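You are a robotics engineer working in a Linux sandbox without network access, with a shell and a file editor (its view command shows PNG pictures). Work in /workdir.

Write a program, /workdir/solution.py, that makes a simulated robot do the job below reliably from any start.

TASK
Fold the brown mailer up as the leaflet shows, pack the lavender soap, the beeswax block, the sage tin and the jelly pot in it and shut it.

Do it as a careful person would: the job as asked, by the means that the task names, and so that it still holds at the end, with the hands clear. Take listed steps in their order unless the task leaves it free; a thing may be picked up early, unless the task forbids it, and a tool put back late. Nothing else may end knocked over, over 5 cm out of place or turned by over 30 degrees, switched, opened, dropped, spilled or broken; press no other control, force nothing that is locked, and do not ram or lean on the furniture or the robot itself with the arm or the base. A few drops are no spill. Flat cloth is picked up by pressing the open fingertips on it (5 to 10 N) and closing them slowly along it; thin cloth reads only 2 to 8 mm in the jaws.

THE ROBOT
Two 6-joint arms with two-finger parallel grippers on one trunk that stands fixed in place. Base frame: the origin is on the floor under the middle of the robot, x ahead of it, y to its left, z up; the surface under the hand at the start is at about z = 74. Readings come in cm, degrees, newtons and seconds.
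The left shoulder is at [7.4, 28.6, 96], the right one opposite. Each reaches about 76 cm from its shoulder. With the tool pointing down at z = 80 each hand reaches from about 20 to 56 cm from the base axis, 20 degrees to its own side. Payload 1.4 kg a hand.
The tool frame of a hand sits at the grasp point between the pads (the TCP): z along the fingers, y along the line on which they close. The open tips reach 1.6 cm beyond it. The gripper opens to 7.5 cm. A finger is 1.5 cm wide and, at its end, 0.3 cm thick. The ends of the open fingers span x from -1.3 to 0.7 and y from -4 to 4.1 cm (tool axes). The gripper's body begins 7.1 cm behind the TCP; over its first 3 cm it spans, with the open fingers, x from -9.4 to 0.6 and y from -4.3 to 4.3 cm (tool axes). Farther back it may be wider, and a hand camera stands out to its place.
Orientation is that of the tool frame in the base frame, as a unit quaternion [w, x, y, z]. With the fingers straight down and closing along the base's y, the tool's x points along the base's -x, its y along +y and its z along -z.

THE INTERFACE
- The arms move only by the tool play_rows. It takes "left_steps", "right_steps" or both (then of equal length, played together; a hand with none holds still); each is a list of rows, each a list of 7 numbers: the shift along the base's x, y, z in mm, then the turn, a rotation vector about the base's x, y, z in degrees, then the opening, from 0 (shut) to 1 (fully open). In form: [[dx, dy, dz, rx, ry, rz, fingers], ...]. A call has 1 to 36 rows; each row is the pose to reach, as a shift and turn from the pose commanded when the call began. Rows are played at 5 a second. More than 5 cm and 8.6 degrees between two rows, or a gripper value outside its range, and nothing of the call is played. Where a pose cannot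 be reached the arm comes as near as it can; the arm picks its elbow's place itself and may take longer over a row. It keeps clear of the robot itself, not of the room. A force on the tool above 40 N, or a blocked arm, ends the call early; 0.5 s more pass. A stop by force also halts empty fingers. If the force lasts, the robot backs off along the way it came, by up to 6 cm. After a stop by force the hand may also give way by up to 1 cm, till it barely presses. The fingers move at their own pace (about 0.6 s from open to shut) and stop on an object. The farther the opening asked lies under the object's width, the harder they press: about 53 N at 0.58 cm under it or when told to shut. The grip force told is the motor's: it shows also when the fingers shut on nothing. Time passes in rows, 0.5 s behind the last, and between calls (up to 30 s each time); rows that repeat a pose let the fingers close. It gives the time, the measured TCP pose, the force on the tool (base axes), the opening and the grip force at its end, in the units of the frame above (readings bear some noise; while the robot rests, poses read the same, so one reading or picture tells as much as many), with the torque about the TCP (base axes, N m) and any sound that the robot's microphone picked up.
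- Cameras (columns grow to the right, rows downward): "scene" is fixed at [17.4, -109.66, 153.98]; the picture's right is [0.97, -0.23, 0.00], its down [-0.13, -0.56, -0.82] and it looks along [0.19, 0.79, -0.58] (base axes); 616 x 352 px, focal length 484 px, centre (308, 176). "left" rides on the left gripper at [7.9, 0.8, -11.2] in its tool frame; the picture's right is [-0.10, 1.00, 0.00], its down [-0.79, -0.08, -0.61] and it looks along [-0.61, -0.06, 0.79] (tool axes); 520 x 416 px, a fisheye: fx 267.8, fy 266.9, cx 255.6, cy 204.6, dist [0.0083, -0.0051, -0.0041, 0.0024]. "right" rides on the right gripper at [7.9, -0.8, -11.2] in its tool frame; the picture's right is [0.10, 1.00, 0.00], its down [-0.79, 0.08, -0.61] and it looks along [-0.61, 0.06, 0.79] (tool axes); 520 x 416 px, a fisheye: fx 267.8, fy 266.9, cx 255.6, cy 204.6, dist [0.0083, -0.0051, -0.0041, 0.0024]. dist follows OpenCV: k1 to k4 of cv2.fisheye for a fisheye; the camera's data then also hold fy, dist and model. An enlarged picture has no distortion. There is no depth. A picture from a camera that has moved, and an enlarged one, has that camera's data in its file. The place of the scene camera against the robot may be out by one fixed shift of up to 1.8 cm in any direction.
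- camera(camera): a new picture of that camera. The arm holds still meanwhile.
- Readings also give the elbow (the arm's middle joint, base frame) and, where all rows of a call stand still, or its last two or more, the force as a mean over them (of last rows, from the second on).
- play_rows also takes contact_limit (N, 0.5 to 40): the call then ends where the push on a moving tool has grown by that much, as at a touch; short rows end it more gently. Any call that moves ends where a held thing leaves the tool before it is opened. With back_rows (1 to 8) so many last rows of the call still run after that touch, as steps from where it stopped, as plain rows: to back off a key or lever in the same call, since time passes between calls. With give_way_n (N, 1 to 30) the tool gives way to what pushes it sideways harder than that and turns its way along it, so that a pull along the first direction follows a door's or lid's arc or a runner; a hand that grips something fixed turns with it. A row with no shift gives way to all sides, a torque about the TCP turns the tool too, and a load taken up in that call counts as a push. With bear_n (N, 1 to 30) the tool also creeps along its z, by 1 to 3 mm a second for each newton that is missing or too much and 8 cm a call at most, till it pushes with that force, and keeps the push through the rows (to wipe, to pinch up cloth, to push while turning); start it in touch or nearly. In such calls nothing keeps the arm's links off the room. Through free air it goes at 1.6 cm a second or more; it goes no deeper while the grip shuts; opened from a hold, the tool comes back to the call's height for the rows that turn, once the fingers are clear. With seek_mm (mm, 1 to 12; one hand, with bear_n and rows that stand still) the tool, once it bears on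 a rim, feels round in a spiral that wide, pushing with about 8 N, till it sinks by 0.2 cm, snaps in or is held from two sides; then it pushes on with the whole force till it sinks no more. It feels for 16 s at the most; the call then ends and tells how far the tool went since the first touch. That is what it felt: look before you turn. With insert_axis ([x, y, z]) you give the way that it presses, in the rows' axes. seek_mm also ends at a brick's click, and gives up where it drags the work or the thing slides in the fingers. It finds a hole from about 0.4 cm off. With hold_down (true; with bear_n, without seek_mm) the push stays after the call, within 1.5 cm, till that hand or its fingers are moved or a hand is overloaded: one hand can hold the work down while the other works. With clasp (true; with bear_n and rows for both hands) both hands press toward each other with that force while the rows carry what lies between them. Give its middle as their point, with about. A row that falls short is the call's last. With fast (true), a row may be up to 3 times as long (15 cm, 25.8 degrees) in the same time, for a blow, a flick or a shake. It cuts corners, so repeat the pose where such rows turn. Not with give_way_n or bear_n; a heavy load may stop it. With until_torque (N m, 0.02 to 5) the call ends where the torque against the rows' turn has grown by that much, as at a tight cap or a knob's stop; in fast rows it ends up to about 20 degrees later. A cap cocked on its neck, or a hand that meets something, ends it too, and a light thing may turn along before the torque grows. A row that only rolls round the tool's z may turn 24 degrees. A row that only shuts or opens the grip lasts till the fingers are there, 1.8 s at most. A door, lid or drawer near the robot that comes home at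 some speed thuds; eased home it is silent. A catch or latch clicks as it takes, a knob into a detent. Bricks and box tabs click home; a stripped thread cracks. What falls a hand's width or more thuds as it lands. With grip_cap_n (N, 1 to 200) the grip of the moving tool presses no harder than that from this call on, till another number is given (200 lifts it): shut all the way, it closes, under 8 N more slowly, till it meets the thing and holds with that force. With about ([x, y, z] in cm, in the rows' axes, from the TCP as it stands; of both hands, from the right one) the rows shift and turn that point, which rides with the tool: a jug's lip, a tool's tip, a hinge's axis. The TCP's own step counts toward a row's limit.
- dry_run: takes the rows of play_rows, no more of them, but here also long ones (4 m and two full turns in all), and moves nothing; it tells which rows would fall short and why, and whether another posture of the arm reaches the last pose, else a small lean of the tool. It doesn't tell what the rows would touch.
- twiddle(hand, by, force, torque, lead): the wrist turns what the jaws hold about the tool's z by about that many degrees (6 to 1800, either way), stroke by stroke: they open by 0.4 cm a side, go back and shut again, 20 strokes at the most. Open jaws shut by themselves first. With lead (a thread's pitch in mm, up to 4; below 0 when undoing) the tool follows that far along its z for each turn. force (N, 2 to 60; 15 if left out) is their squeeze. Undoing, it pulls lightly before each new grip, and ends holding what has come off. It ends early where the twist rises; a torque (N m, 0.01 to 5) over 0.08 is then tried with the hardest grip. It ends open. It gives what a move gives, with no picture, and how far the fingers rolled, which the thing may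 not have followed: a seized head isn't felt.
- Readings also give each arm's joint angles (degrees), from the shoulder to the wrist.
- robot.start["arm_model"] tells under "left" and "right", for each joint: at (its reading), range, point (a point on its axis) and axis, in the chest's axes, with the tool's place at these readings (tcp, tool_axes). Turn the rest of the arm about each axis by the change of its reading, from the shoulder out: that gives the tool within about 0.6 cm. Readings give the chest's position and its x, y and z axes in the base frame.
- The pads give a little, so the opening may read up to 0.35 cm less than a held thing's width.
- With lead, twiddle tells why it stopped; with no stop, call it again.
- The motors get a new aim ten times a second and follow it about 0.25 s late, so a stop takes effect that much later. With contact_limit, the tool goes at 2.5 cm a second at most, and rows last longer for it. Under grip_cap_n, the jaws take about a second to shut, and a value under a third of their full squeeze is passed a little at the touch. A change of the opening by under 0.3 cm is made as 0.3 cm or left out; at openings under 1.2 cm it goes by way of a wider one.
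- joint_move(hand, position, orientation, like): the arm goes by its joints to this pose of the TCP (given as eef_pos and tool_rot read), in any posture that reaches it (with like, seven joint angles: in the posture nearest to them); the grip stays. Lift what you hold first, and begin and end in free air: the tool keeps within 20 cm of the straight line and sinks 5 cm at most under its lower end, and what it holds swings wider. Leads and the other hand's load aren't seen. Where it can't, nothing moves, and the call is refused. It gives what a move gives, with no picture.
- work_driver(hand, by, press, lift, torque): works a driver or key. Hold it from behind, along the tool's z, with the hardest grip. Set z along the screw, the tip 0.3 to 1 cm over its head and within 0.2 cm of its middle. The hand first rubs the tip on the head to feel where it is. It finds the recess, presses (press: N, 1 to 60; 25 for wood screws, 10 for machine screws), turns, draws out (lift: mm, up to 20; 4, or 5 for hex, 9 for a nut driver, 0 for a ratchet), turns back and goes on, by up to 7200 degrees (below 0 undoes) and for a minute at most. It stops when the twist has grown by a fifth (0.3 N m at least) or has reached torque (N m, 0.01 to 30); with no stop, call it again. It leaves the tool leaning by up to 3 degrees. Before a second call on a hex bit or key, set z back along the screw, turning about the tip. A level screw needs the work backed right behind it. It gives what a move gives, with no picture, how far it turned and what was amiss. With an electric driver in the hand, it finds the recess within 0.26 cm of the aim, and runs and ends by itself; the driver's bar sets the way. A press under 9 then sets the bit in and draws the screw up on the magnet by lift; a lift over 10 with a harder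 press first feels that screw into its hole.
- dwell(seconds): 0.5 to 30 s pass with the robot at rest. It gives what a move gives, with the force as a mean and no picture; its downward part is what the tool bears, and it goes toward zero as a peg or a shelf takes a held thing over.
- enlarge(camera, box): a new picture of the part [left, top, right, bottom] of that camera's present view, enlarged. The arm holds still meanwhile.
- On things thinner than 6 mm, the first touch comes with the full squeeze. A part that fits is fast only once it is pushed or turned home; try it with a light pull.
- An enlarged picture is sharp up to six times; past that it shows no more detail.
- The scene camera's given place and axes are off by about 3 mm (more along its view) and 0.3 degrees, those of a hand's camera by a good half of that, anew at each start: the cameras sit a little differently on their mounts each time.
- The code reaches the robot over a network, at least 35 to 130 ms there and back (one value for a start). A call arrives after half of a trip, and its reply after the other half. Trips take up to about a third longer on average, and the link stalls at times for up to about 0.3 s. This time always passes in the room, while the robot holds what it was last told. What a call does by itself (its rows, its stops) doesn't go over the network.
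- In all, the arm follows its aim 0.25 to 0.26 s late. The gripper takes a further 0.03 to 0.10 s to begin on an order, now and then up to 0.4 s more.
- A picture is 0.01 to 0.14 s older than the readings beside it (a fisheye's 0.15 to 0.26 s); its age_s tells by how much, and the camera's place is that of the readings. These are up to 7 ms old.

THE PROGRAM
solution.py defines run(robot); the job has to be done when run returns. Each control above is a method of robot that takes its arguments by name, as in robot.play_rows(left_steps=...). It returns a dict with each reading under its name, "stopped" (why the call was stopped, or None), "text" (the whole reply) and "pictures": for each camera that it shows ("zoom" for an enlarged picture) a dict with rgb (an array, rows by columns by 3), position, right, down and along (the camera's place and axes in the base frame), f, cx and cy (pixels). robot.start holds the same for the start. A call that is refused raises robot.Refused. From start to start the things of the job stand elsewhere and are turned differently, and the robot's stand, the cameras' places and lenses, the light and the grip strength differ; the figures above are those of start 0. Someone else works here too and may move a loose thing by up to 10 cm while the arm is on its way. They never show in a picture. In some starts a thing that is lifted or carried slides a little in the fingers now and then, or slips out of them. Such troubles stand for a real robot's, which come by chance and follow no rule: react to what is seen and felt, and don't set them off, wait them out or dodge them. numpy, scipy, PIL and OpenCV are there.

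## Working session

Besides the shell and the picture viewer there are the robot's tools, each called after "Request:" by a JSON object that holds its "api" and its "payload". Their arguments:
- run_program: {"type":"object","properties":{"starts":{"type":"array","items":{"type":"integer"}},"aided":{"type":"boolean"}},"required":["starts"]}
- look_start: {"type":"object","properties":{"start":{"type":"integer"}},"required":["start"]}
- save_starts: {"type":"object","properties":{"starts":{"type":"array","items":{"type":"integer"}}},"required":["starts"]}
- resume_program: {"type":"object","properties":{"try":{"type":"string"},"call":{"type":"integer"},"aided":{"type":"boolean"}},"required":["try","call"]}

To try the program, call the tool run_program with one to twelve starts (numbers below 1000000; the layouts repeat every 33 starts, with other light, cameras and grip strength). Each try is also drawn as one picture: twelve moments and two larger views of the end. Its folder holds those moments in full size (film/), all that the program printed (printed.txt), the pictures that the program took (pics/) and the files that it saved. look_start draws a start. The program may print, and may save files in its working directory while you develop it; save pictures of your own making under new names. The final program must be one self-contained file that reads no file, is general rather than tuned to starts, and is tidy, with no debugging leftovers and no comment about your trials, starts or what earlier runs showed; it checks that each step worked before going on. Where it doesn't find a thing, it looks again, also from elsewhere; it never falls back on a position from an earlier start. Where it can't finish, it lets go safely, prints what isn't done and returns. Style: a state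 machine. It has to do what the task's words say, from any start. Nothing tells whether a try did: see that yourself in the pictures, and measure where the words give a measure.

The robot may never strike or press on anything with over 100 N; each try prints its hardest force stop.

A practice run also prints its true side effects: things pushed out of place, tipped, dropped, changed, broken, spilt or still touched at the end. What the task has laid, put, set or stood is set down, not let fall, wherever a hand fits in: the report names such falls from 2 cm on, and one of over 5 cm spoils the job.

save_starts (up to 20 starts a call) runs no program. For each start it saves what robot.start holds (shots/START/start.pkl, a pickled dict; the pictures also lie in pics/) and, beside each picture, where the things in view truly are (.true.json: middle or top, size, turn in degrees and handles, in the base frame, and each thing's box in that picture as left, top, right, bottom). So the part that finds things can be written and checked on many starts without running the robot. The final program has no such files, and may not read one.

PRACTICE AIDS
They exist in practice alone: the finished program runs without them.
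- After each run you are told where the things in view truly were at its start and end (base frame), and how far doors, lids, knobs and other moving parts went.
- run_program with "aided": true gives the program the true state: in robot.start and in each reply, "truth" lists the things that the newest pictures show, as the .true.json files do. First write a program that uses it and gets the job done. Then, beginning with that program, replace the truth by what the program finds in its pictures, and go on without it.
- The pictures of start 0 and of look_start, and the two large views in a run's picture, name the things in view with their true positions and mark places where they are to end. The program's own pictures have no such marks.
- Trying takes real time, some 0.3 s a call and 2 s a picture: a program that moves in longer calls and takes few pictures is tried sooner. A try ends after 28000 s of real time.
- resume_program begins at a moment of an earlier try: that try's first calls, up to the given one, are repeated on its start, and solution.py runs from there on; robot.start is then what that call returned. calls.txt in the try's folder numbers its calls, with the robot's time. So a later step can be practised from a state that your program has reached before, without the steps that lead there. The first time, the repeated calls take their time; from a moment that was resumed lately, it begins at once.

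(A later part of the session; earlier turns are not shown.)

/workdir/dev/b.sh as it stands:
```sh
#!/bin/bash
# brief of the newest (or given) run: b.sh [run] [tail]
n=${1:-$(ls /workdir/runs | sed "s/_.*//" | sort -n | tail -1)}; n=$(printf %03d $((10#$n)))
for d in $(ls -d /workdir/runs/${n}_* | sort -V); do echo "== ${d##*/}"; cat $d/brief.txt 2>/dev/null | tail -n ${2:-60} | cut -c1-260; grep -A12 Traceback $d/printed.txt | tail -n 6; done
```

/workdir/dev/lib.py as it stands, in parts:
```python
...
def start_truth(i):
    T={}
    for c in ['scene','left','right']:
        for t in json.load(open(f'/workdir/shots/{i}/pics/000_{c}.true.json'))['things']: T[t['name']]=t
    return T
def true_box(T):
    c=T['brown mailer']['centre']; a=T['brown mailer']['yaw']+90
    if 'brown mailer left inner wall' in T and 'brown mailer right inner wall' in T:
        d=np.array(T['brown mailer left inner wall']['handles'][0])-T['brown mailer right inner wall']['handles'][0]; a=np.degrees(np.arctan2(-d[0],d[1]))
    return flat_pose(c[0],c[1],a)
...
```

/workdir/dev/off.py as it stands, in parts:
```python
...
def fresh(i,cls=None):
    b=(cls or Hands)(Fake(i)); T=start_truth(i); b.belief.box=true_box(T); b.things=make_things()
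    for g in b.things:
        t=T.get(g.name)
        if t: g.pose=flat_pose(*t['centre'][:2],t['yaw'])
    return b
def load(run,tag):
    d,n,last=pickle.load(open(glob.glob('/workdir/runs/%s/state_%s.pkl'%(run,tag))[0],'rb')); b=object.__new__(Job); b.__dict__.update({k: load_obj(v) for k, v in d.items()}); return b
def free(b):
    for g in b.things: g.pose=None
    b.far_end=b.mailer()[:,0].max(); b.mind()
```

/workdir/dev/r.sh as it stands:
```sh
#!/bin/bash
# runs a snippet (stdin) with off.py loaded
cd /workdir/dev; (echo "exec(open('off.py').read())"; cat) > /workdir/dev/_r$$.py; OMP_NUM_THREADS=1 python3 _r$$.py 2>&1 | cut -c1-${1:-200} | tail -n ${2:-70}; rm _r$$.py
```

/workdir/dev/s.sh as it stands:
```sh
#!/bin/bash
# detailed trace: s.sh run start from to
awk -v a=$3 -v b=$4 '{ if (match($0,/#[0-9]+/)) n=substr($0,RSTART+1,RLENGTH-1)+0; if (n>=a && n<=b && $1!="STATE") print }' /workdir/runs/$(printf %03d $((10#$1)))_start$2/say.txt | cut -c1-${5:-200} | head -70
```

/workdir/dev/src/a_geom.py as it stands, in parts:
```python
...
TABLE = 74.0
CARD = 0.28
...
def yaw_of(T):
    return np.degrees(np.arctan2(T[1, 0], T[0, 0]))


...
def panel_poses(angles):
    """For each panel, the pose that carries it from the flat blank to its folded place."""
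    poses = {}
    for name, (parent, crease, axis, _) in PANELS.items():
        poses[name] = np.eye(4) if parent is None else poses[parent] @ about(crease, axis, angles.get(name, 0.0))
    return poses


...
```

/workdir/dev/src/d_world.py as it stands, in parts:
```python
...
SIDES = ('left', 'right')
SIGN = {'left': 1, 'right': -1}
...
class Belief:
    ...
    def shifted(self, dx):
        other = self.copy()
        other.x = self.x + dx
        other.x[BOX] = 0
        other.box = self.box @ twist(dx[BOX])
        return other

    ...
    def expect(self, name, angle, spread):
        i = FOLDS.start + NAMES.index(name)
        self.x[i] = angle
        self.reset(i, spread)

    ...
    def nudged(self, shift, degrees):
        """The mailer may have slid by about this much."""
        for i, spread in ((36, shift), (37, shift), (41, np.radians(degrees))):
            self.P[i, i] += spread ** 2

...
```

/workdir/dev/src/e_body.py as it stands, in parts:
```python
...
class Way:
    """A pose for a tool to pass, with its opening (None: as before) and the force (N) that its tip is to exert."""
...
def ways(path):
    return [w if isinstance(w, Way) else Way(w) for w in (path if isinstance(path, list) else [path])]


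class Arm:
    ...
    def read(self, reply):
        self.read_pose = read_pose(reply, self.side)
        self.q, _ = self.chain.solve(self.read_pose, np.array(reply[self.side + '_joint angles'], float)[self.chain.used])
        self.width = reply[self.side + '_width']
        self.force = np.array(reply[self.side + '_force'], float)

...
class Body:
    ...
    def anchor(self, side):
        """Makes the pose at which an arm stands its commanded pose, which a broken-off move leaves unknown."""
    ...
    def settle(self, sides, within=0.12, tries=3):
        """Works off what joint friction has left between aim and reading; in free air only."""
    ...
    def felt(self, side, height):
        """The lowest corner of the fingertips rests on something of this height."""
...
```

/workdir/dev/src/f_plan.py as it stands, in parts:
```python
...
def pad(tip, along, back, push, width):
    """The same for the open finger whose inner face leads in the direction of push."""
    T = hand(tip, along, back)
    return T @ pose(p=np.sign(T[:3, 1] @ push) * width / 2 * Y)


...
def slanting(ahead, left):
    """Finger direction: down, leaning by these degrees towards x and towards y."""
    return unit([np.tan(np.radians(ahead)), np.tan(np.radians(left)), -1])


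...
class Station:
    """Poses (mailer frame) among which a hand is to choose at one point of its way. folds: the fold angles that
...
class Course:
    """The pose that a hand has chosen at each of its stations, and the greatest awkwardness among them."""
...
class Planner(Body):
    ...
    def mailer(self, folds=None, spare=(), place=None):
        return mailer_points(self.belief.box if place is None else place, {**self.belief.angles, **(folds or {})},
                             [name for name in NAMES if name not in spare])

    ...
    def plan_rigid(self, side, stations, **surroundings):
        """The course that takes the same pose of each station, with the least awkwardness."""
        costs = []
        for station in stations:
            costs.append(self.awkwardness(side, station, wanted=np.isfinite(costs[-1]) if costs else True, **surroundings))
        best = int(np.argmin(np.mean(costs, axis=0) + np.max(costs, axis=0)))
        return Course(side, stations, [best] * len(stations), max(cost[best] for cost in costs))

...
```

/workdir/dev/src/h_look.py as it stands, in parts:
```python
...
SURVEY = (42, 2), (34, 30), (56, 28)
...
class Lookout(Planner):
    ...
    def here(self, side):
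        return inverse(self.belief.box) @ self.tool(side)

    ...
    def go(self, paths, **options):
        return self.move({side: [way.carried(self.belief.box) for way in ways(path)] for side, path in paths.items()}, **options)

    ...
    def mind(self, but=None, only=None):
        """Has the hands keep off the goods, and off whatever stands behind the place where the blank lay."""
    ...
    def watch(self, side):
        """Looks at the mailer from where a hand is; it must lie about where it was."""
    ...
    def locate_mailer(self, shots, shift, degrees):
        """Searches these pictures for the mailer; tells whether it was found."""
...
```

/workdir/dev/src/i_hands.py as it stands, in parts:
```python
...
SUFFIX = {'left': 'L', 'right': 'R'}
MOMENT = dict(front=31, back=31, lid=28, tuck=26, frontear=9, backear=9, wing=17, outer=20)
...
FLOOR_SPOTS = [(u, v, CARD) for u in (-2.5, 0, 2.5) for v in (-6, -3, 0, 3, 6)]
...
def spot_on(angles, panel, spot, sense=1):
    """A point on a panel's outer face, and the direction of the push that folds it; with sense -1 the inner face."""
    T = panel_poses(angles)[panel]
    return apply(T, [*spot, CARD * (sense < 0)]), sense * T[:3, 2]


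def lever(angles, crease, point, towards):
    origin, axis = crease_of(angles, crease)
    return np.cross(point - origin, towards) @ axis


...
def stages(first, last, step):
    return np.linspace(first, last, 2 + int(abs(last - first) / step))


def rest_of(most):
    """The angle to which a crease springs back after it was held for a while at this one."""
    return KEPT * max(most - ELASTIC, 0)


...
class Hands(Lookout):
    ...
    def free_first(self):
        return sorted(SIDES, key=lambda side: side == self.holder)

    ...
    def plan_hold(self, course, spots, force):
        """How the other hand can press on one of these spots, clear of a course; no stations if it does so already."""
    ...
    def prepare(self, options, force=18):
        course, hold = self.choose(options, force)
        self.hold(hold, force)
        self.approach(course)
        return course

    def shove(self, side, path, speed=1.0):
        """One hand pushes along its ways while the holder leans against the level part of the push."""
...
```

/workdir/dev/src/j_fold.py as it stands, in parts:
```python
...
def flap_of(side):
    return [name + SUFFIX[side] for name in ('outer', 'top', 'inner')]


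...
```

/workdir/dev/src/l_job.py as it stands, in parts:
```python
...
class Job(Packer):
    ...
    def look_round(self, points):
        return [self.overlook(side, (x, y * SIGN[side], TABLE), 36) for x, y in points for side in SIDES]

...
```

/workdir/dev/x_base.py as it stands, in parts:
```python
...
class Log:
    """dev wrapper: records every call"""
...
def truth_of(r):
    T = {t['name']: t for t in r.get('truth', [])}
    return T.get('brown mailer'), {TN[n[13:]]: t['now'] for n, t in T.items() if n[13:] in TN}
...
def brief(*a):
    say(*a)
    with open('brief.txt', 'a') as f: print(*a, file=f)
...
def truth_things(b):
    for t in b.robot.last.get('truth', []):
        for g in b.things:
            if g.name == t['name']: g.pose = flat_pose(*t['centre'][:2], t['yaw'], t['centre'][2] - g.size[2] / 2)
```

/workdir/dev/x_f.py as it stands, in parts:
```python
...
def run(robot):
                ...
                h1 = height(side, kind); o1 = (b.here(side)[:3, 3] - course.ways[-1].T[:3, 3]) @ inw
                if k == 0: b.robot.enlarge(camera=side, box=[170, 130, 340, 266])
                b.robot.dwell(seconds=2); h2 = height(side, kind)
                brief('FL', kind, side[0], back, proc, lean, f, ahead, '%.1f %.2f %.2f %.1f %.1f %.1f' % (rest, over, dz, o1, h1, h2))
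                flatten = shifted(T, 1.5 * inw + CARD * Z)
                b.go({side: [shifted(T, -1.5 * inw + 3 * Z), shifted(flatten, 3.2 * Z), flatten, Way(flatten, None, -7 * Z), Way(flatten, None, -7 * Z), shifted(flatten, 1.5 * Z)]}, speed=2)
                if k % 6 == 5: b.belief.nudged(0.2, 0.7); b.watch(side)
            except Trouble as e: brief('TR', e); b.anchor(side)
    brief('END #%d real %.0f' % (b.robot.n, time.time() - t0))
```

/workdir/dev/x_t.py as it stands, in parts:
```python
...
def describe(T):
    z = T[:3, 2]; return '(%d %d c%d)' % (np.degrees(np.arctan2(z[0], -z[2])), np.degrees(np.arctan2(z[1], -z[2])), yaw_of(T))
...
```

```bash
cd /workdir/dev
./b.sh 083 | grep -v "clear\|ears\|survey" | cut -c1-200 | head -75
```

```text
== 083_start3
#60 back_wall flick_ear:l | beL 10
#85 back_wall pry:l | back 21 beL 15
#122 back_wall bend:back !! #142 Tro the mailer is not where it was @ watch<gauge | BOX 33.6 4.6 -31 back 15(b45) wL 24(b0)
#142 recover | wL 24(b0)
#153 back_wall bend:back | back 36
#174 back_wall bend:back !! #197 Tro the mailer is not where it was @ watch<inspect<gauge | BOX 25.7 6.1 -1 boxerr[7.7 -1.2 -30.1] back 30(b104) beL 15(b-6) beR 0(b-6)
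#197 recover | 
#208 back_wall bend:back | back 34
#229 back_wall bend:back haul | BOX 32.1 3.0 -1
#244 back_wall bend:back | back 85 lid 6(b3) beL -2(b-6)
#262 front_wall haul scoop_front:r !! #308 Tro the mailer is not where it was @ watch<gauge | BOX 44.3 -0.4 7 t3 boxerr[-0.7 0.3 -6.6] front 45(b52) back 76(b86) beL -2(b13) tR 14(b0)
#308 recover !! #319 Tro not found: the mailer @  | boxerr[-0.7 0.3 -6.6] front 45(b52) back 76(b86) beL -2(b13) tR 3(b0)
#319 recover !! #330 Tro not found: the mailer @  | boxerr[-0.7 0.3 -6.6] front 45(b52) back 76(b86) beL -2(b13)
END #330 cpu 116 real 952
== 083_start5
#34 back_wall flick_ear:r | 
#50 back_wall flick_ear:r | 
#63 back_wall flick_ear:r | beR 13
#76 back_wall pry:r | back 22
#111 back_wall bend:back | back 39
#131 back_wall bend:back | back 84 beL -1(b-8) beR -2
#150 front_wall haul scoop_front:l | BOX 45.8 0.5 -12 boxerr[-1.9 0.4 1.3] front 46(b58) back 79(b72)
#199 front_wall haul bend:front | BOX 43.2 0.2 -3 front 83
#318 side_walls raise_flap:r | oR 37
#336 side_walls bend:front | front 84
#356 side_walls bend:back | back 85
#376 side_walls roll:r | oR 51 tR 41(b74) iR 66(b32)
#403 side_walls roll:r | tR 16(b30) iR 71(b54)
#429 side_walls roll:r | BOX 42.2 0.7 1 tR 26(b30) iR 80(b76)
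END #448 cpu 103 real 1408
== 083_start10
#14 back_wall flick_ear:l | beL 10
#36 back_wall pry:l | back 19 beL 17
#73 back_wall bend:back | back 31 wL 22
#95 back_wall bend:back | back 84(b87) lid 8(b4) beL -2
#117 front_wall haul scoop_front:r !! #170 Tro the mailer is not where it was @ watch<gauge | BOX 33.1 -13.8 -12 t23 boxerr[10. 13.9 10.8] front -14(b52) back 54(b85) lid 42(b4) oL -16(b0)
#170 recover !! #182 Tro not found: the mailer @  | BOX 40.3 -13.0 1 t58 boxerr[2.8 13.1 -2.2] front -36(b52) back 47(b85) lid 40(b4) oL -9(b0)
#182 recover !! #194 Tro not found: the mailer @  | boxerr[2.9 13.2 -2.2] front -36(b52) back 38(b85) lid 40(b4) oL -9(b0)
END #194 cpu 66 real 636
== 083_start11
#42 back_wall flick_ear:l | beL 10
#60 back_wall pry:l | back 25 wL -2(b-7)
#94 back_wall bend:back | back 39
#114 back_wall bend:back | back 84 lid 5 beL -2
#135 front_wall haul scoop_front:r !! #178 Tro the mailer is not where it was @ watch<gauge | BOX 45.3 0.6 9 boxerr[-0.9 -1. -4.4] front 35(b52) back 78(b84)
#178 recover | 
#189 front_wall haul bend:front !! #205 NoR the hands find no room @ choose<prepare<bend<crease | BOX 41.7 0.3 2
#205 recover | 
#215 front_wall bend:front !! #215 NoR the hands find no room @ choose<prepare<bend<crease | 
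END #215 cpu 41 real 559
== 083_start13
#68 back_wall flick_ear:l | beL 9
#87 back_wall pry:l | back 14 beL 11(b0)
#125 back_wall bend:back !! #139 Tro the mailer is not where it was @ watch<approach<prepare<bend | beL 11(b1)
#139 recover | beL 11(b0)
#150 back_wall bend:back !! #161 Tro the mailer is not where it was @ watch<approach<prepare<bend | beL 11(b1)
#161 recover | beL 11(b1)
#172 back_wall bend:back !! #184 Tro the mailer is not where it was @ watch<approach<prepare<bend | beL 11(b1)
END #184 cpu 34 real 432
== 083_start14
#14 back_wall flick_ear:l | 
#33 back_wall flick_ear:l | beL 9
#47 back_wall pry:l | back 22 beL 11(b5)
#85 back_wall bend:back !! #101 Tro the mailer is not where it was @ watch<gauge | back 39(b43) wL 4(b1)
#101 recover | 
#113 back_wall bend:back | back 84 lid 5 beL -2
#132 front_wall haul scoop_front:r | BOX 44.6 -1.4 10 front 47 back 76
#178 front_wall haul bend:front | BOX 41.9 -0.9 5 front 87 feL -10 feR -10
#277 side_walls raise_flap:r | 
#296 side_walls raise_flap:r | 
#308 side_walls raise_flap:r | 
#322 side_walls raise_flap:r | 
END #335 cpu 85 real 1043
== 083_start23
```

```bash
cd /workdir/dev; for a in "3 280 308" "10 140 170" "14 152 178"; do set -- $a; echo == $1; ./s.sh 083 $1 $2 $3 185 | grep -v "grip<\|twist<" ; done
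```

```text
== 3
   #283 look r 0.86 [43.6 -0.2] 0.0 
#284 scoop_front<front_wall r[-12.4 -5.7 3.8] lag[0.2 0.1 0.1] F[-1 1 0] w7.5 | 
   #289 look l 0.72 [43.6 -0.1] 0.4 backearL 13~2(-2)
#293 scoop_front<front_wall l[7.6 11.2 17.6] lag[-0. -0.2 0.1] F[-4 0 -1] w0.2 | BOX 44.3 -0.5 5 t7 wingL 21 lid 4 back 70
#294 scoop_front<front_wall r[-6.7 -5.9 4.] lag[0.2 0.2 0.2] F[-1 -2 1] w7.5 | 
#296 scoop_front<front_wall l[7.8 10.9 11.2] lag[-0.2 0. -0.5] F[-1 1 3] w0.2 | BOX 44.5 -0.9 4 t8 back 84 topR 7
#298 reach_for<release<scoo l[5.8 16.6 15.] lag[-0. -0.1 0.4] F[0 0 -3] w2.0 | 
#301 scoop_front<front_wall l[1. 3.7 1.6] lag[-0.2 0.1 -1.1] F[0 1 5] w0.0 | BOX 44.6 -0.9 5 t6 front 4 outerL 2
#302 scoop_front<front_wall l[0.9 3.8 0.7] lag[-0.1 -0. -0.2] F[-1 1 16] w0.0 | BOX 44.6 -1.0 5 t2 front 13 back 76
#303 bear_down<scoop_front l[0.5 4. 0.2] lag[0.4 -0.2 0.5] F[1 -1 26] w0.0 | 
#304 scoop_front r[-3.5 -6.8 5.2] lag[0.1 0.5 0.4] F[-6 -3 3] w2.4 | BOX 44.9 -0.9 7 t0 front 89 topR 14
#305 scoop_front r[-7.9 -6.4 5.1] lag[-0.4 0.1 -0.1] F[2 1 -1] w2.3 | front 45
#306 reach_for<scoop_front r[-10.6 -6.2 8.] lag[-0.2 -0.1 -0.1] F[2 1 -2] w2.3 | 
#307 let_go<scoop_front l[0.4 4.3 2.8] lag[0.1 -0.2 0.4] F[0 -1 -1] w0.0 | BOX 44.3 -0.4 7 t3
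   #308 look r 0.19 [43.6 -0.1] 0.4 front 52~10(45) back 86~7(76) backearL 13~2(-2) wingL 24~7(22)
   #308 look r 0.26 [43.6 -0.1] 0.4 front 52~35(45) back 86~35(76) backearL 13~6(-2) wingL 24~35(22)
#308 recover !! #319 Tro not found: the mailer @  | boxerr[-0.7 0.3 -6.6] front 45(b52) back 76(b86) beL -2(b13) tR 3(b0)
== 10
   #140 look r 0.87 [43.1 -0. ] -1.4 
#141 scoop_front<front_wall r[-12.7 -6. 3.6] lag[0.4 0.2 0.4] F[0 1 1] w7.5 | 
   #146 look l 0.75 [43.1  0.1] -1.2 
#152 scoop_front<front_wall l[7.3 11.2 17.7] lag[-0.1 -0.3 0.2] F[-4 -1 -1] w0.2 | BOX 43.5 -0.3 1 t7 wingL 20 lid 6 back 68
#153 scoop_front<front_wall r[-6.8 -5.9 3.9] lag[0.2 0. 0.1] F[-1 0 1] w7.5 | BOX 43.1 -0.2 1 t6
#155 scoop_front<front_wall l[7.2 11.2 10.5] lag[0. -0.3 0.] F[1 0 0] w0.2 | BOX 43.4 -0.4 1 t12
#157 reach_for<release<scoo l[5.6 16.6 14.7] lag[0.2 -0. 0.4] F[0 0 -2] w2.0 | back 79
#159 TRAVEL left True BOX 39.0 -9.2 4 t21 wingL 32 outerL 2 back 50 lid 56 tuck -2
#163 scoop_front<front_wall l[1.3 3.8 1.1] lag[-0.5 0. -0.6] F[0 1 2] w0.0 | BOX 37.3 -13.3 -10 t22 outerL 0 back 66 lid 65
#164 scoop_front<front_wall l[1.2 3.9 0.8] lag[-0.4 -0.1 -0.3] F[0 1 14] w0.0 | topL -3 wingL 34
#165 bear_down<scoop_front l[0.9 4.3 0.3] lag[0.3 -0.4 0.6] F[2 -1 27] w0.0 | BOX 37.4 -13.3 -10 t18 innerL 8 outerL -2 front 6 wingL 43 back 57 lid 70
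#166 scoop_front r[-6.9 -7. 2.7] lag[3.5 0.7 2.9] F[-20 -7 7] w5.9 | BOX 38.7 -13.9 -5 t17 topL 6 outerL -12 front -4 wingL 53 back 67 lid 55
#167 scoop_front r[-8.1 -5.8 4.] lag[-0.1 -0.5 1.] F[10 5 -10] w5.9 | BOX 36.8 -13.3 -11 t22 innerL 13 topL 9 outerL -26 front -10 wingL 40 back 75 lid 57
#168 reach_for<scoop_front r[-11.1 -6.6 6.] lag[0.3 0.3 1.9] F[11 7 -14] w5.9 | BOX 33.3 -13.9 -12 t31 innerL 16 front -17 back 57 wingL 26 lid 44
#169 let_go<scoop_front l[-1.9 3.3 2.6] lag[-1.1 0.3 0.4] F[3 1 -2] w0.0 | BOX 33.2 -13.8 -12 t23 innerL 0 topL -3 outerL -16 front -14 back 54
   #170 look r 0.15 [43.1  0.1] -1.2 front 52~10(-14) back 85~7(54) lid 4~1(42) outerL 0~0(-16) wingL 21~7(26)
   #170 look r 0.15 [43.1  0.1] -1.2 front 52~35(-14) back 85~35(54) lid 4~1(42) outerL 0~0(-16) wingL 21~35(26)
#170 recover !! #182 Tro not found: the mailer @  | BOX 40.3 -13.0 1 t58 boxerr[2.8 13.1 -2.2] front -36(b52) back 47(b85) lid 40(b4) oL -9(b0)
== 14
   #153 look r 0.88 [43.8 -0.4] 4.6 
#154 scoop_front<front_wall r[-12.6 -6.2 3.5] lag[0.4 0.4 0.5] F[0 0 2] w7.5 | 
   #156 look l 0.65 [43.7 -0.6] 4.7 
#162 scoop_front<front_wall l[8.2 11.1 17.1] lag[-0.3 -0.2 0.2] F[-4 0 0] w0.2 | BOX 44.3 -0.9 6 t8 lid 2 back 70
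#163 scoop_front<front_wall r[-6.8 -6. 3.9] lag[0.2 0.1 0.1] F[-1 -1 1] w7.5 | BOX 43.8 -0.8 6 t7
#165 scoop_front<front_wall l[8. 11. 10.3] lag[-0.1 -0.1 -0.] F[-2 -1 1] w0.2 | BOX 44.0 -1.1 6 t12
#167 reach_for<release<scoo l[8.3 17.1 14.] lag[0.1 -0.1 0.6] F[0 0 -1] w2.0 | back 80
#169 scoop_front<front_wall l[1. 3.6 1.3] lag[-0.2 0.2 -0.8] F[0 0 5] w0.0 | BOX 44.3 -1.3 8 t9 front 2
#170 scoop_front<front_wall l[0.8 3.7 0.3] lag[-0. 0.1 0.3] F[0 0 12] w0.0 | BOX 44.4 -1.4 9 t2 front 13 back 78
#171 bear_down<scoop_front l[0.1 3.9 -0.8] lag[0.7 -0.3 1.] F[2 -2 26] w0.0 | BOX 44.5 -1.5 9 t0
#172 scoop_front r[-3.5 -6.8 5.] lag[0.2 0.5 0.6] F[-7 -3 2] w2.5 | front 94
#173 scoop_front r[-7.9 -6.3 5.2] lag[-0.4 0. -0.3] F[1 0 0] w2.4 | front 47
#174 reach_for<scoop_front r[-10.6 -5.9 8.1] lag[-0.2 -0.4 -0.1] F[2 2 -1] w2.4 | 
#175 let_go<scoop_front l[0.2 4.1 1.9] lag[-0. -0.1 0.3] F[1 0 -1] w0.0 | 
   #176 look r 0.43 [44.7 -0.9] 7.2 front 52~10(47) back 77~1(76) wingL 4~7(3)
   #178 look r 0.55 [44.6 -1.1] 9.2 front 47~1(47) wingL 4~7(3)
#178 front_wall haul bend:front | BOX 41.9 -0.9 5 front 87 feL -10 feR -10
   plan plan_push<choose<bend l 0.6 1s (20 0 c-118) (5 -29 c-124) [-10.3  12.7   5.9]
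   plan plan_hold<choose<bend r 0.4 1s (10 0 c180) (10 0 c180) [-1.9 -6.   0.4]
```

```bash
cd /workdir/dev; cp -r src old/src_083; cat ed.py; grep -n "ANCESTORS =" -A2 src/a_geom.py; grep "clear" ../runs/083_start3/brief.txt | cut -c1-200; ./r.sh <<'E'
for i in range(33):
    B=true_box(start_truth(i)); print(i,'%.0f %.0f %.0f'%(B[0,3],B[1,3],yaw_of(B)),end=' | ')
E
```

```text
def sub(p,*pairs):
    p=p if '/' in p else '/workdir/dev/src/'+p
    s=open(p).read()
    for a,b in pairs:
        assert s.count(a)>=1,(p,a)
        s=s.replace(a,b)
    open(p,'w').write(s)
def between(p,a,b,new):
    "replace from the start of a up to (not including) b; b None = to the end"
    p=p if '/' in p else '/workdir/dev/src/'+p
    s=open(p).read(); assert s.count(a)==1,(p,a,s.count(a)); i=s.index(a); j=len(s) if b is None else s.index(b,i+1)
    open(p,'w').write(s[:i]+new+s[j:])
#16 clear | POT [44.8 -33.2 75.9]
#36 clear | TIN [48. 35.4 75.2]
0 40 -10 18 | 1 43 7 -6 | 2 44 -8 9 | 3 34 5 -28 | 4 36 3 -29 | 5 44 -1 -28 | 6 40 -5 -3 | 7 37 -0 5 | 8 45 -6 -22 | 9 39 8 6 | 10 35 4 -28 | 11 44 6 35 | 12 28 -1 26 | 13 36 -9 -17 | 14 44 2 9 | 15 3
```

```bash
cd /workdir/dev; grep -n "ANCESTORS" src/*.py | head -3; cat > x_f2.py <<'E'
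import time
class J2(Job):
    def plan_flick(self, side, names, edge, inwards, to, thrust, lean=6.5, full=True):
        """An open finger's pad thrusts against the cut edge of the last of these panels, leads it round the crease of the first, and back."""
        crease, across = names[0], np.cross(Z, inwards)
        stances = [(aside, back) for aside in range(-32, 33, 8) for back in (-1, 1)]

        def station(angle, load, press, shift=0):
            folds = {**dict.fromkeys(names, min(7 * load, angle)), crease: angle}
            angles = {**self.belief.angles, **folds}
            tip, normal = spot_on(angles, names[-1], edge)
            push = press * thrust * panel_poses(angles)[crease][:3, :3] @ inwards
            push += normal * (load * MOMENT[crease.rstrip('LR')] - lever(angles, crease, tip, push)) / lever(angles, crease, tip, normal)
            poses = [pad(tip + 0.05 * normal + shift, slanting(lean, aside) @ (inwards, across, Z), back * across, inwards, 3.0) for aside, back in stances]
            return Station(poses, 3.0, push, folds, names, np.array([(aside / 24) ** 2 for aside, _ in stances]))

        rest = 0.85 * rest_of(to)
        stations = [station(0, 0, 0, 1.5 * Z - 0.9 * inwards), station(0, 0, 1)] + [station(a, min(a / 12, 1), 1) for a in (5, *stages(min(12, to), to, 13))]
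        if full: stations += [station((to + rest) / 2, 0.5, 0.8), station(rest, 0, 0.3), station(rest, 0, 0, 2.5 * Z - 1.5 * inwards)]
        course = self.plan_rigid(side, stations)
        course.inwards = inwards
        return course

    def seat(self, course, first):
        side, inwards, seated = course.side, course.inwards, course.ways[1]
        beside = shifted(seated.T, -0.9 * inwards)
        self.go({side: [shifted(beside, -0.5 * Z), Way(beside, None, -6 * Z)]}, speed=0.5)
        if first: self.felt(side, TABLE)
        self.go({side: [Way(seated.T, None, 8 * inwards - 6 * Z), Way(seated.T, None, seated.push - 5 * Z)]}, speed=0.5, leading=0)

def run(robot):
    t0 = time.time()
    b = J2(Log(robot))
    shots = b.look_round(SURVEY[:1])
    b.locate_mailer(shots, 20, 180)
    b.far_end = b.mailer()[:, 0].max(); truth_things(b); b.mind()
    def spec(kind, side):
        s, k = SIGN[side], SUFFIX[side]
        return dict(front=(['front'], (-12.38, 5.5 * s), X), wing=(['back', 'lid', 'wing' + k], (19, 14 * s), -s * Y), flap=(flap_of(side), (-0.5, 22.87 * s), -s * Y), ear=(['backear' + k], (8.9, 15.2 * s), -s * Y))[kind]
    def angles(names):
        a = truth_of(b.robot.last)[1]
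        return '/'.join('%.0f' % a[n] for n in names)
    plan = [('wing', [(5, 6.5), (7, 6.5), (7, 9), (9, 6.5)], None), ('front', [(8, 6.5), (10, 4.5), (10, 6.5), (10, 9), (12, 6.5), (12, 9), (14, 8)], (95, 11, 7.5)), ('flap', [], (80, 4.5, 6.5)), ('ear', [], (50, 5, 6.5)), ('wing', [], (60, 7, 6.5))]
    for kind, trials, final in plan:
        to, thrust, lean = final or (12, 7, 6.5)
        try: course = b.prepare([(partial(b.plan_flick, h, *spec(kind, h), to, thrust, lean), FLOOR_SPOTS) for h in b.free_first()], 28)
        except Trouble as e: brief(kind, e); continue
        side = course.side; names = spec(kind, side)[0]; first = True
        try:
            for f, l in trials:
                c = b.plan_flick(side, *spec(kind, side), 9, f, l, False); c = Course(side, c.stations, course.picks[:len(c.stations)], 0); c.inwards = course.inwards
                b.go({side: c.ways[0]}); b.settle([side], 0.12, 1)
                rest = angles(names); b.seat(c, first); first = False
                over = (b.here(side)[:3, 3] - c.ways[1].T[:3, 3]) @ c.inwards
                b.shove(side, c.ways[2:], speed=0.8)
                h1 = angles(names); o1 = (b.here(side)[:3, 3] - c.ways[-1].T[:3, 3]) @ c.inwards
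                b.robot.dwell(seconds=3)
                brief('FL', kind, side[0], course.picks[0], 'f', f, 'l', l, 'rest', rest, 'over %.2f %.2f' % (over, o1), h1, angles(names))
                T = c.ways[1].T; flatten = shifted(T, 1.5 * c.inwards + CARD * Z)
                b.shove(side, [Way(T), Way(shifted(T, -1.5 * c.inwards + Z))], speed=1.5)
                b.go({side: [shifted(T, -1.5 * c.inwards + 3 * Z), shifted(flatten, 3.2 * Z), flatten, Way(flatten, None, -7 * Z), Way(flatten, None, -7 * Z), shifted(flatten, 1.5 * Z), course.ways[0]]}, speed=2)
                b.belief.nudged(0.2, 0.7); b.watch(side)
            if final:
                b.go({side: course.ways[0]}); b.settle([side], 0.12, 1)
                b.seat(course, first); out = []
                for part in [course.ways[2:4]] + [[w] for w in course.ways[4:]]:
                    b.shove(side, part, speed=0.8); out.append('%s%s' % (angles(names), b.here(side)[:3, 3] - part[-1].T[:3, 3]))
                m = truth_of(b.robot.last)[0]
                brief('FULL', kind, side[0], course.picks[0], '%.1f' % course.cost, re.sub(r' +', ' ', ' '.join(out)).replace('[ ', '[').replace(' ]', ']'), m['centre'], m['yaw'])
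                for n in names: b.belief.expect(n, truth_of(b.robot.last)[1][n], 2)
        except Trouble as e: brief('TR', e); b.anchor(side)
    brief('END #%d real %.0f' % (b.robot.n, time.time() - t0))
E
python3 build.py x_f2.py; ./r.sh <<'E'
exec(open('x_f2.py').read())
for i in (0,1,2,6,9,14,5,3,11):
    b=fresh(i,J2); free(b); out=[]
    for side in SIDES:
        s,k=SIGN[side],SUFFIX[side]
        for sp,to,f in (((['front'], (-12.38, 5.5 * s), X),95,11),((['back', 'lid', 'wing' + k], (19, 14 * s), -s * Y),60,7)):
            c=b.plan_flick(side,*sp,to,f); h=b.plan_hold(c,FLOOR_SPOTS,28) if c.cost<3 else None
            out.append('%s %s %.1f %s h%.1f'%(side[0],sp[0][0],c.cost,describe(c.ways[0].T),h.cost if h else -1))
    print(i,b.belief.box[:2,3],round(yaw_of(b.belief.box)),' | '.join(out))
E
```

```text
src/c_fit.py:46:ANCESTORS = np.zeros((len(NAMES), len(NAMES)), bool)
src/c_fit.py:49:        ANCESTORS[_i] = ANCESTORS[NAMES.index(PANELS[_name][0])]
src/c_fit.py:50:        ANCESTORS[_i, _i] = True
NO ATTRIBUTE scene
0 [ 39.7 -10.4] 18 l front 0.1 (6 0 c90) h26.1 | l back 0.3 (8 -6 c-179) h0.8 | r front 0.0 (6 0 c-90) h1.9 | r back 1.0 (24 6 c177) h1.2
1 [43.4  6.8] -6 l front 0.0 (6 0 c90) h2.0 | l back 1.1 (24 -6 c-177) h0.9 | r front 0.0 (6 0 c-90) h2.0 | r back 1.1 (24 6 c177) h0.9
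2 [43.6 -7.6] 9 l front 0.0 (6 0 c90) h5.7 | l back 1.1 (24 -6 c-177) h0.9 | r front 0.0 (6 0 c-90) h2.0 | r back 1.8 (32 6 c175) h1.1
6 [40.1 -5.1] -3 l front 0.0 (6 0 c90) h2.0 | l back 1.0 (24 -6 c-177) h0.9 | r front 0.0 (6 0 c-90) h2.0 | r back 0.5 (16 6 c178) h0.9
9 [38.7  7.8] 6 l front 0.0 (6 0 c90) h2.0 | l back 0.2 (8 -6 c-179) h0.9 | r front 0.0 (6 0 c-90) h2.0 | r back 1.2 (24 6 c177) h0.9
14 [43.5  1.9] 9 l front 0.0 (6 0 c90) h2.3 | l back 0.5 (16 -6 c-178) h0.8 | r front 0.0 (6 0 c-90) h1.9 | r back 1.9 (32 6 c175) h1.0
5 [44.5 -0.9] -28 l front 0.0 (6 0 c90) h1.9 | l back inf (-32 -6 c175) h-1.0 | r front 0.0 (6 0 c-90) h2.7 | r back 0.2 (0 6 c180) h0.8
3 [33.7  5.3] -28 l front 0.1 (6 0 c-90) h1.0 | l back 0.9 (16 -6 c-178) h1.1 | r front 17.1 (6 -16 c-91) h-1.0 | r back 0.1 (0 6 c180) h0.8
11 [44.4  5.7] 35 l front 0.0 (6 0 c90) h70.3 | l back 0.1 (0 -6 c180) h0.8 | r front 0.0 (6 0 c-90) h1.6 | r back inf (32 6 c-4) h-1.0
```

Request:
{"api": "run_program", "payload": {"starts": [9,6,5], "aided": true}}

```text
start 9: the program crashed; ended at 292 s after 157 calls; force stops 0; side effects: gift box is still touched; picture: runs/086_start9/film.png
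truly, at the start (base frame, cm): brown mailer middle [38.7, 7.8, 74.1], turned -84.0 degrees; lavender soap middle [48.4, -24.3, 75.2], turned 118.0 degrees; brown mailer inside top [39.1, 7.9, 74.3], turned -84.0 degrees; beeswax block middle [63.6, 29.1, 75.0], turned 8.0 degrees; sage tin middle [36.7, 48.5, 75.2], turned 31.0 degrees; jelly pot middle [55.3, -7.4, 75.9], turned -92.0 degrees; brown mailer left front ear middle [28.3, 19.0, 74.1], turned to -0.0 degrees (shut 90.0, open 0.0); brown mailer left inner wall middle [36.6, 27.6, 74.1], turned to 0.0 degrees (shut 90.0, open 0.0); brown mailer left wall top middle [37.0, 24.2, 74.1], turned to 0.0 degrees (shut 90.0, open 0.0); brown mailer left outer wall middle [37.3, 20.8, 74.1], turned to 0.0 degrees (shut 90.0, open 0.0); brown mailer left back ear middle [46.5, 21.0, 74.1], turned to 0.0 degrees (shut 90.0, open 0.0); brown mailer front wall middle [29.5, 6.8, 74.1], turned to 0.0 degrees (shut 90.0, open 0.0); brown mailer back wall middle [48.0, 8.8, 74.1], turned to -0.0 degrees (shut 90.0, open 0.0); brown mailer left lid wing middle [56.0, 20.8, 74.1], turned to 0.0 degrees (shut 90.0, open 0.0); brown mailer right front ear middle [30.9, -5.3, 74.1], turned to -0.0 degrees (shut 90.0, open 0.0); brown mailer lid middle [57.1, 9.8, 74.1], turned to -0.0 degrees (shut 90.0, open 0.0)
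truly, at the end (base frame, cm): brown mailer middle [43.1, 6.9, 74.1], turned -67.0 degrees; lavender soap middle [48.4, -24.3, 75.2], turned 118.0 degrees; brown mailer inside top [43.5, 7.1, 74.3], turned -67.0 degrees; beeswax block middle [63.6, 29.1, 75.0], turned 8.0 degrees; sage tin middle [36.7, 48.5, 75.2], turned 31.0 degrees; jelly pot middle [57.9, -8.0, 75.9], turned -100.0 degrees; brown mailer left outer wall middle [38.1, 18.9, 74.2], turned to 0.0 degrees (shut 90.0, open 0.0); brown mailer left wall top middle [36.7, 22.2, 74.2], turned to -0.0 degrees (shut 90.0, open 0.0); brown mailer left back ear middle [46.8, 21.8, 74.2], turned to 0.1 degrees (shut 90.0, open 0.0); brown mailer left front ear middle [29.9, 14.7, 74.2], turned to 0.1 degrees (shut 90.0, open 0.0); brown mailer back wall middle [51.7, 10.5, 74.2], turned to 0.0 degrees (shut 90.0, open 0.0); brown mailer front wall middle [34.6, 3.4, 74.2], turned to 0.0 degrees (shut 90.0, open 0.0); brown mailer left inner wall middle [35.4, 25.3, 74.2], turned to -0.0 degrees (shut 90.0, open 0.0); brown mailer right outer wall middle [48.1, -5.0, 74.2], turned to 0.8 degrees (shut 90.0, open 0.0); brown mailer right wall top middle [49.5, -8.3, 74.2], turned to 0.1 degrees (shut 90.0, open 0.0); brown mailer right front ear middle [39.4, -7.9, 74.2], turned to 0.5 degrees (shut 90.0, open 0.0)
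truly, parts that move: brown mailer left front ear turns from 90 (shut) to 0 (open) degrees: -0 at the start, -0 to 0.1 on the way, 0.1 at the end; brown mailer left inner wall turns from 90 (shut) to 0 (open) degrees: 0 at the start, 0 to 0 on the way, -0 at the end; brown mailer left wall top turns from 90 (shut) to 0 (open) degrees: 0 at the start, 0 to 0 on the way, -0 at the end; brown mailer left outer wall turns from 90 (shut) to 0 (open) degrees: 0 at the start, 0 to 0.1 on the way, 0 at the end; brown mailer left back ear turns from 90 (shut) to 0 (open) degrees: 0 at the start, 0 to 0.1 on the way, 0.1 at the end; brown mailer front wall turns from 90 (shut) to 0 (open) degrees: 0 at the start, 0 to 0.8 on the way, 0 at the end; brown mailer back wall turns from 90 (shut) to 0 (open) degrees: -0 at the start, -0 to 3.9 on the way, 0 at the end; brown mailer left lid wing turns from 90 (shut) to 0 (open) degrees: 0 at the start, 0 to 43.8 on the way, 9.7 at the end
Traceback (most recent call last):
  File "solution.py", line 2825, in run
    b.shove(side, part, speed=0.8); out.append('%s%s' % (angles(names), b.here(side)[:3, 3] - part[-1].T[:3, 3]))
                                                         ~~~~~~^^^^^^^
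  File "solution.py", line 2800, in angles
    return '/'.join('%.0f' % a[n] for n in names)
           ~~~~~~~~^^^^^^^^^^^^^^^^^^^^^^^^^^^^^^
  File "solution.py", line 2800, in <genexpr>
    return '/'.join('%.0f' % a[n] for n in names)
                             ~^^^
KeyError: 'innerR'

start 6: the program crashed; ended at 164 s after 82 calls; force stops 0; side effects: gift box is still touched; picture: runs/086_start6/film.png
truly, at the start (base frame, cm): brown mailer middle [40.1, -5.1, 74.1], turned -93.0 degrees; lavender soap middle [30.8, -41.1, 75.2], turned -154.0 degrees; brown mailer inside top [40.5, -5.2, 74.3], turned -93.0 degrees; beeswax block middle [64.7, 16.0, 75.0], turned -134.0 degrees; sage tin middle [55.6, 14.9, 75.2], turned -179.0 degrees; jelly pot middle [58.1, -30.2, 75.9], turned 57.0 degrees; brown mailer right wall top middle [39.2, -21.6, 74.1], turned to 0.0 degrees (shut 90.0, open 0.0); brown mailer right front ear middle [30.2, -16.9, 74.1], turned to -0.0 degrees (shut 90.0, open 0.0); brown mailer right outer wall middle [39.3, -18.1, 74.1], turned to 0.0 degrees (shut 90.0, open 0.0); brown mailer right inner wall middle [39.0, -25.0, 74.1], turned to 0.0 degrees (shut 90.0, open 0.0); brown mailer right back ear middle [48.5, -17.9, 74.1], turned to 0.0 degrees (shut 90.0, open 0.0); brown mailer front wall middle [30.8, -4.6, 74.1], turned to 0.0 degrees (shut 90.0, open 0.0); brown mailer back wall middle [49.4, -5.6, 74.1], turned to -0.0 degrees (shut 90.0, open 0.0); brown mailer right lid wing middle [58.0, -17.2, 74.1], turned to 0.0 degrees (shut 90.0, open 0.0); brown mailer left front ear middle [31.6, 7.6, 74.1], turned to -0.0 degrees (shut 90.0, open 0.0); brown mailer lid middle [58.5, -6.1, 74.1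], turned to -0.0 degrees (shut 90.0, open 0.0)
truly, at the end (base frame, cm): brown mailer middle [40.0, -5.0, 74.1], turned -93.0 degrees; lavender soap middle [30.8, -41.1, 75.2], turned -154.0 degrees; brown mailer inside top [40.4, -5.1, 74.3], turned -93.0 degrees; beeswax block middle [64.7, 16.0, 75.0], turned -134.0 degrees; sage tin middle [55.6, 14.9, 75.2], turned -179.0 degrees; jelly pot middle [58.1, -30.2, 75.9], turned 57.0 degrees; brown mailer back wall middle [49.4, -5.5, 74.2], turned to 0.0 degrees (shut 90.0, open 0.0); brown mailer left outer wall middle [40.7, 7.9, 74.2], turned to 0.0 degrees (shut 90.0, open 0.0); brown mailer left back ear middle [49.8, 6.8, 74.2], turned to 0.0 degrees (shut 90.0, open 0.0); brown mailer front wall middle [30.8, -4.6, 74.2], turned to 0.0 degrees (shut 90.0, open 0.0); brown mailer left wall top middle [40.8, 11.4, 74.2], turned to -0.0 degrees (shut 90.0, open 0.0); brown mailer right outer wall middle [39.4, -18.0, 74.2], turned to 0.4 degrees (shut 90.0, open 0.0); brown mailer left front ear middle [31.5, 7.6, 74.2], turned to 0.0 degrees (shut 90.0, open 0.0); brown mailer right wall top middle [39.3, -21.5, 74.2], turned to 2.5 degrees (shut 90.0, open 0.0); brown mailer right front ear middle [30.3, -16.8, 74.2], turned to 0.0 degrees (shut 90.0, open 0.0); brown mailer lid middle [58.5, -5.9, 74.2], turned to -0.0 degrees (shut 90.0, open 0.0)
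truly, parts that move: brown mailer right wall top turns from 90 (shut) to 0 (open) degrees: 0 at the start, 0 to 14.4 on the way, 2.5 at the end; brown mailer right front ear turns from 90 (shut) to 0 (open) degrees: -0 at the start, -0 to -0 on the way, 0 at the end; brown mailer right outer wall turns from 90 (shut) to 0 (open) degrees: 0 at the start, 0 to 13.9 on the way, 0.4 at the end; brown mailer right inner wall turns from 90 (shut) to 0 (open) degrees: 0 at the start, -1.6 to 13.5 on the way, -1.6 at the end; brown mailer right back ear turns from 90 (shut) to 0 (open) degrees: 0 at the start, 0 to 0 on the way, 0 at the end; brown mailer front wall turns from 90 (shut) to 0 (open) degrees: 0 at the start, 0 to 0 on the way, 0 at the end; brown mailer back wall turns from 90 (shut) to 0 (open) degrees: -0 at the start, -0 to 4.5 on the way, 0 at the end; brown mailer right lid wing turns from 90 (shut) to 0 (open) degrees: 0 at the start, 0 to 68.9 on the way, 13.3 at the end
Traceback (most recent call last):
  File "solution.py", line 2825, in run
    b.shove(side, part, speed=0.8); out.append('%s%s' % (angles(names), b.here(side)[:3, 3] - part[-1].T[:3, 3]))
                                                         ~~~~~~^^^^^^^
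  File "solution.py", line 2800, in angles
    return '/'.join('%.0f' % a[n] for n in names)
           ~~~~~~~~^^^^^^^^^^^^^^^^^^^^^^^^^^^^^^
  File "solution.py", line 2800, in <genexpr>
    return '/'.join('%.0f' % a[n] for n in names)
                             ~^^^
KeyError: 'innerR'

start 5: the program crashed; ended at 298 s after 159 calls; force stops 0; side effects: gift box is still touched; picture: runs/086_start5/film.png
truly, at the start (base frame, cm): brown mailer middle [44.5, -0.9, 74.1], turned -118.0 degrees; lavender soap middle [62.5, -34.5, 75.2], turned 167.0 degrees; brown mailer inside top [44.9, -1.1, 74.3], turned -118.0 degrees; beeswax block middle [68.6, 11.3, 75.0], turned 4.0 degrees; sage tin middle [38.1, 23.1, 75.2], turned 159.0 degrees; jelly pot middle [38.3, -37.3, 75.9], turned -58.0 degrees; brown mailer front wall middle [36.3, 3.4, 74.1], turned to 0.0 degrees (shut 90.0, open 0.0); brown mailer right front ear middle [30.7, -7.5, 74.1], turned to -0.0 degrees (shut 90.0, open 0.0); brown mailer right inner wall middle [35.3, -18.6, 74.1], turned to 0.0 degrees (shut 90.0, open 0.0); brown mailer right wall top middle [36.9, -15.6, 74.1], turned to 0.0 degrees (shut 90.0, open 0.0); brown mailer right outer wall middle [38.5, -12.5, 74.1], turned to 0.0 degrees (shut 90.0, open 0.0); brown mailer left front ear middle [42.0, 14.2, 74.1], turned to -0.0 degrees (shut 90.0, open 0.0); brown mailer right back ear middle [47.0, -16.0, 74.1], turned to 0.0 degrees (shut 90.0, open 0.0); brown mailer left outer wall middle [50.5, 10.6, 74.1], turned to 0.0 degrees (shut 90.0, open 0.0); brown mailer left wall top middle [52.1, 13.7, 74.1], turned to 0.0 degrees (shut 90.0, open 0.0); brown mailer back wall middle [52.8, -5.2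, 74.1], turned to -0.0 degrees (shut 90.0, open 0.0)
truly, at the end (base frame, cm): brown mailer middle [46.4, -0.8, 74.1], turned -122.0 degrees; lavender soap middle [62.5, -34.5, 75.2], turned 167.0 degrees; brown mailer inside top [46.7, -1.0, 74.3], turned -122.0 degrees; beeswax block middle [68.6, 11.3, 75.0], turned 4.0 degrees; sage tin middle [38.1, 23.1, 75.2], turned 159.0 degrees; jelly pot middle [38.3, -37.3, 75.9], turned -58.0 degrees; brown mailer back wall middle [54.3, -5.7, 74.2], turned to 0.0 degrees (shut 90.0, open 0.0); brown mailer right outer wall middle [39.5, -11.8, 74.2], turned to 0.1 degrees (shut 90.0, open 0.0); brown mailer right back ear middle [47.6, -16.0, 74.2], turned to 0.1 degrees (shut 90.0, open 0.0); brown mailer front wall middle [38.6, 4.2, 74.7], turned to 10.0 degrees (shut 90.0, open 0.0); brown mailer right wall top middle [37.6, -14.7, 74.2], turned to 0.0 degrees (shut 90.0, open 0.0); brown mailer left outer wall middle [53.3, 10.3, 74.2], turned to 0.2 degrees (shut 90.0, open 0.0); brown mailer right front ear middle [32.1, -6.3, 74.7], turned to 0.1 degrees (shut 90.0, open 0.0); brown mailer left front ear middle [45.2, 14.5, 74.7], turned to 0.4 degrees (shut 90.0, open 0.0); brown mailer left wall top middle [55.2, 13.2, 74.2], turned to 7.1 degrees (shut 90.0, open 0.0); brown mailer right inner wall middle [35.8, -17.6, 74.2], turned to -0.0 degrees (shut 90.0, open 0.0)
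truly, parts that move: brown mailer front wall turns from 90 (shut) to 0 (open) degrees: 0 at the start, 0 to 31.1 on the way, 10 at the end; brown mailer right front ear turns from 90 (shut) to 0 (open) degrees: -0 at the start, -0 to 0.1 on the way, 0.1 at the end; brown mailer right inner wall turns from 90 (shut) to 0 (open) degrees: 0 at the start, 0 to 0 on the way, -0 at the end; brown mailer right wall top turns from 90 (shut) to 0 (open) degrees: 0 at the start, 0 to 0 on the way, 0 at the end; brown mailer right outer wall turns from 90 (shut) to 0 (open) degrees: 0 at the start, 0 to 0.1 on the way, 0.1 at the end; brown mailer left front ear turns from 90 (shut) to 0 (open) degrees: -0 at the start, -0 to 0.4 on the way, 0.4 at the end; brown mailer right back ear turns from 90 (shut) to 0 (open) degrees: 0 at the start, 0 to 0.1 on the way, 0.1 at the end; brown mailer left outer wall turns from 90 (shut) to 0 (open) degrees: 0 at the start, 0 to 11.5 on the way, 0.2 at the end
Traceback (most recent call last):
  File "solution.py", line 2825, in run
    b.shove(side, part, speed=0.8); out.append('%s%s' % (angles(names), b.here(side)[:3, 3] - part[-1].T[:3, 3]))
                                                         ~~~~~~^^^^^^^
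  File "solution.py", line 2800, in angles
    return '/'.join('%.0f' % a[n] for n in names)
           ~~~~~~~~^^^^^^^^^^^^^^^^^^^^^^^^^^^^^^
  File "solution.py", line 2800, in <genexpr>
    return '/'.join('%.0f' % a[n] for n in names)
                             ~^^^
KeyError: 'innerL'
```

```bash
cd /workdir/dev; for s in 9 6 5; do echo == $s; cat ../runs/086_start$s/brief.txt | cut -c1-420; done; python3 - <<'E'
import sys; sys.path.insert(0,'.')
from off import *
import pickle
for s in (6,5):
    f=open('/workdir/runs/086_start%d/log.pkl'%s,'rb'); L=[]
    try:
        while 1: L.append(pickle.load(f))
    except EOFError: pass
    for e in L[-8:]:
        m,a=truth_of(e['r']); print(s,e['n'],e['name'],{k:round(v) for k,v in a.items() if abs(v)>1})
E
```

```text
== 9
FL wing l 10 f 5 l 6.5 rest 0/-0/0 over 0.37 3.22 0/-0/0 0/-0/0
FL wing l 10 f 7 l 6.5 rest 0/-0/-0 over 0.68 0.96 4/2/19 4/2/19
FL wing l 10 f 7 l 9 rest 0/-0/5 over 0.84 1.75 1/0/37 0/0/41
FL wing l 10 f 9 l 6.5 rest 0/-0/7 over 1.29 2.45 0/-0/42 -0/0/44
FL front r 8 f 8 l 6.5 rest 0 over 0.36 4.52 1 1
FL front r 8 f 10 l 4.5 rest 0 over 1.28 5.16 0 0
FL front r 8 f 10 l 6.5 rest 0 over 0.69 5.57 0 0
FL front r 8 f 10 l 9 rest 0 over 0.92 5.57 0 0
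FL front r 8 f 12 l 6.5 rest 0 over 2.07 6.66 0 0
FL front r 8 f 12 l 9 rest 0 over 2.81 7.69 0 0
FL front r 8 f 14 l 8 rest 0 over 6.01 9.20 0 0
FULL front r 8 0.0 0[8.4 2. 4.2] 0[8.2 1.8 3.6] 0[7.8 1.5 3.] 0[7.1 1.6 2.7] 0[5.5 1.2 0.7] 0[4. 1. -0.6] 0[2.2 0.6 -1.7] 0[0.3 0.2 -2.8] 0[1.9 0.4 -1.6] 0[0.9 0.2 -0.5] 0[-0. -0.2 -0.2] [43.1, 7.0, 74.1] -67.0
== 6
FL wing r 7 f 5 l 6.5 rest 0/-0/-0 over 0.41 0.60 4/2/14 4/2/14
FL wing r 7 f 7 l 6.5 rest 0/0/-0 over 1.14 1.40 4/1/16 4/1/16
FL wing r 7 f 7 l 9 rest 0/-0/2 over 0.65 1.27 1/0/29 0/0/32
FL wing r 7 f 9 l 6.5 rest 0/0/7 over 1.49 2.90 -0/0/47 -0/0/69
front the mailer is not where it was
== 5
FL wing r 9 f 5 l 6.5 rest 0/-0/0 over 0.47 3.01 0/-0/0 0/-0/0
FL wing r 9 f 7 l 6.5 rest 0/-0/-0 over 0.55 1.07 3/1/25 -0/0/9
FL wing r 9 f 7 l 9 rest 0/-0/6 over 0.49 2.45 0/0/54 0/0/57
FL wing r 9 f 9 l 6.5 rest 0/-0/11 over 0.58 3.62 -0/0/66 0/0/74
FL front l 9 f 8 l 6.5 rest 0 over 0.16 0.23 5 5
FL front l 9 f 10 l 4.5 rest -0 over 0.16 0.29 5 5
FL front l 9 f 10 l 6.5 rest -0 over 0.06 0.18 5 5
FL front l 9 f 10 l 9 rest -0 over 0.06 0.18 5 5
FL front l 9 f 12 l 6.5 rest -0 over 0.32 10.12 0 0
FL front l 9 f 12 l 9 rest -0 over 0.30 0.44 5 5
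FL front l 9 f 14 l 8 rest -0 over 1.60 11.42 -0 0
FULL front l 9 0.0 8[0.7 -0.1 -0.2] 14[0.5 -0.1 -0.8] 19[0.1 0. -1.3] 31[-0.1 -0. -1.2] 10[6.3 -1. 1.7] 10[4.5 -1. -0.2] 10[2.7 -1.1 -1.6] 10[0.4 -1. -2.8] 10[2.4 -1.1 -1.3] 10[1.3 -0.6 -0.6] 10[0.1 -0.2 -0.4] [46.4, -0.8, 74.1] -122.0
6 75 play_rows {}
6 76 play_rows {'innerR': 8, 'topR': 9, 'outerR': 9}
6 77 play_rows {'innerR': 14, 'topR': 14, 'outerR': 14}
6 78 play_rows {'topR': 2, 'innerR': -2}
6 79 play_rows {'topR': 2, 'innerR': -2}
6 80 play_rows {'topR': 2, 'innerR': -2}
6 81 play_rows {'topR': 2, 'innerR': -2}
6 82 play_rows {'topR': 2}
5 152 play_rows {'front': 10}
5 153 play_rows {'innerL': 8, 'topL': 8, 'outerL': 7, 'front': 10}
5 154 play_rows {'innerL': 14, 'topL': 15, 'outerL': 12, 'front': 10}
5 155 play_rows {'topL': 7, 'innerL': -2, 'front': 10}
5 156 play_rows {'topL': 7, 'innerL': -2, 'front': 10}
5 157 play_rows {'topL': 7, 'front': 10, 'innerL': -2}
5 158 play_rows {'front': 10, 'topL': 7, 'innerL': -2}
5 159 play_rows {'front': 10, 'topL': 7}
```

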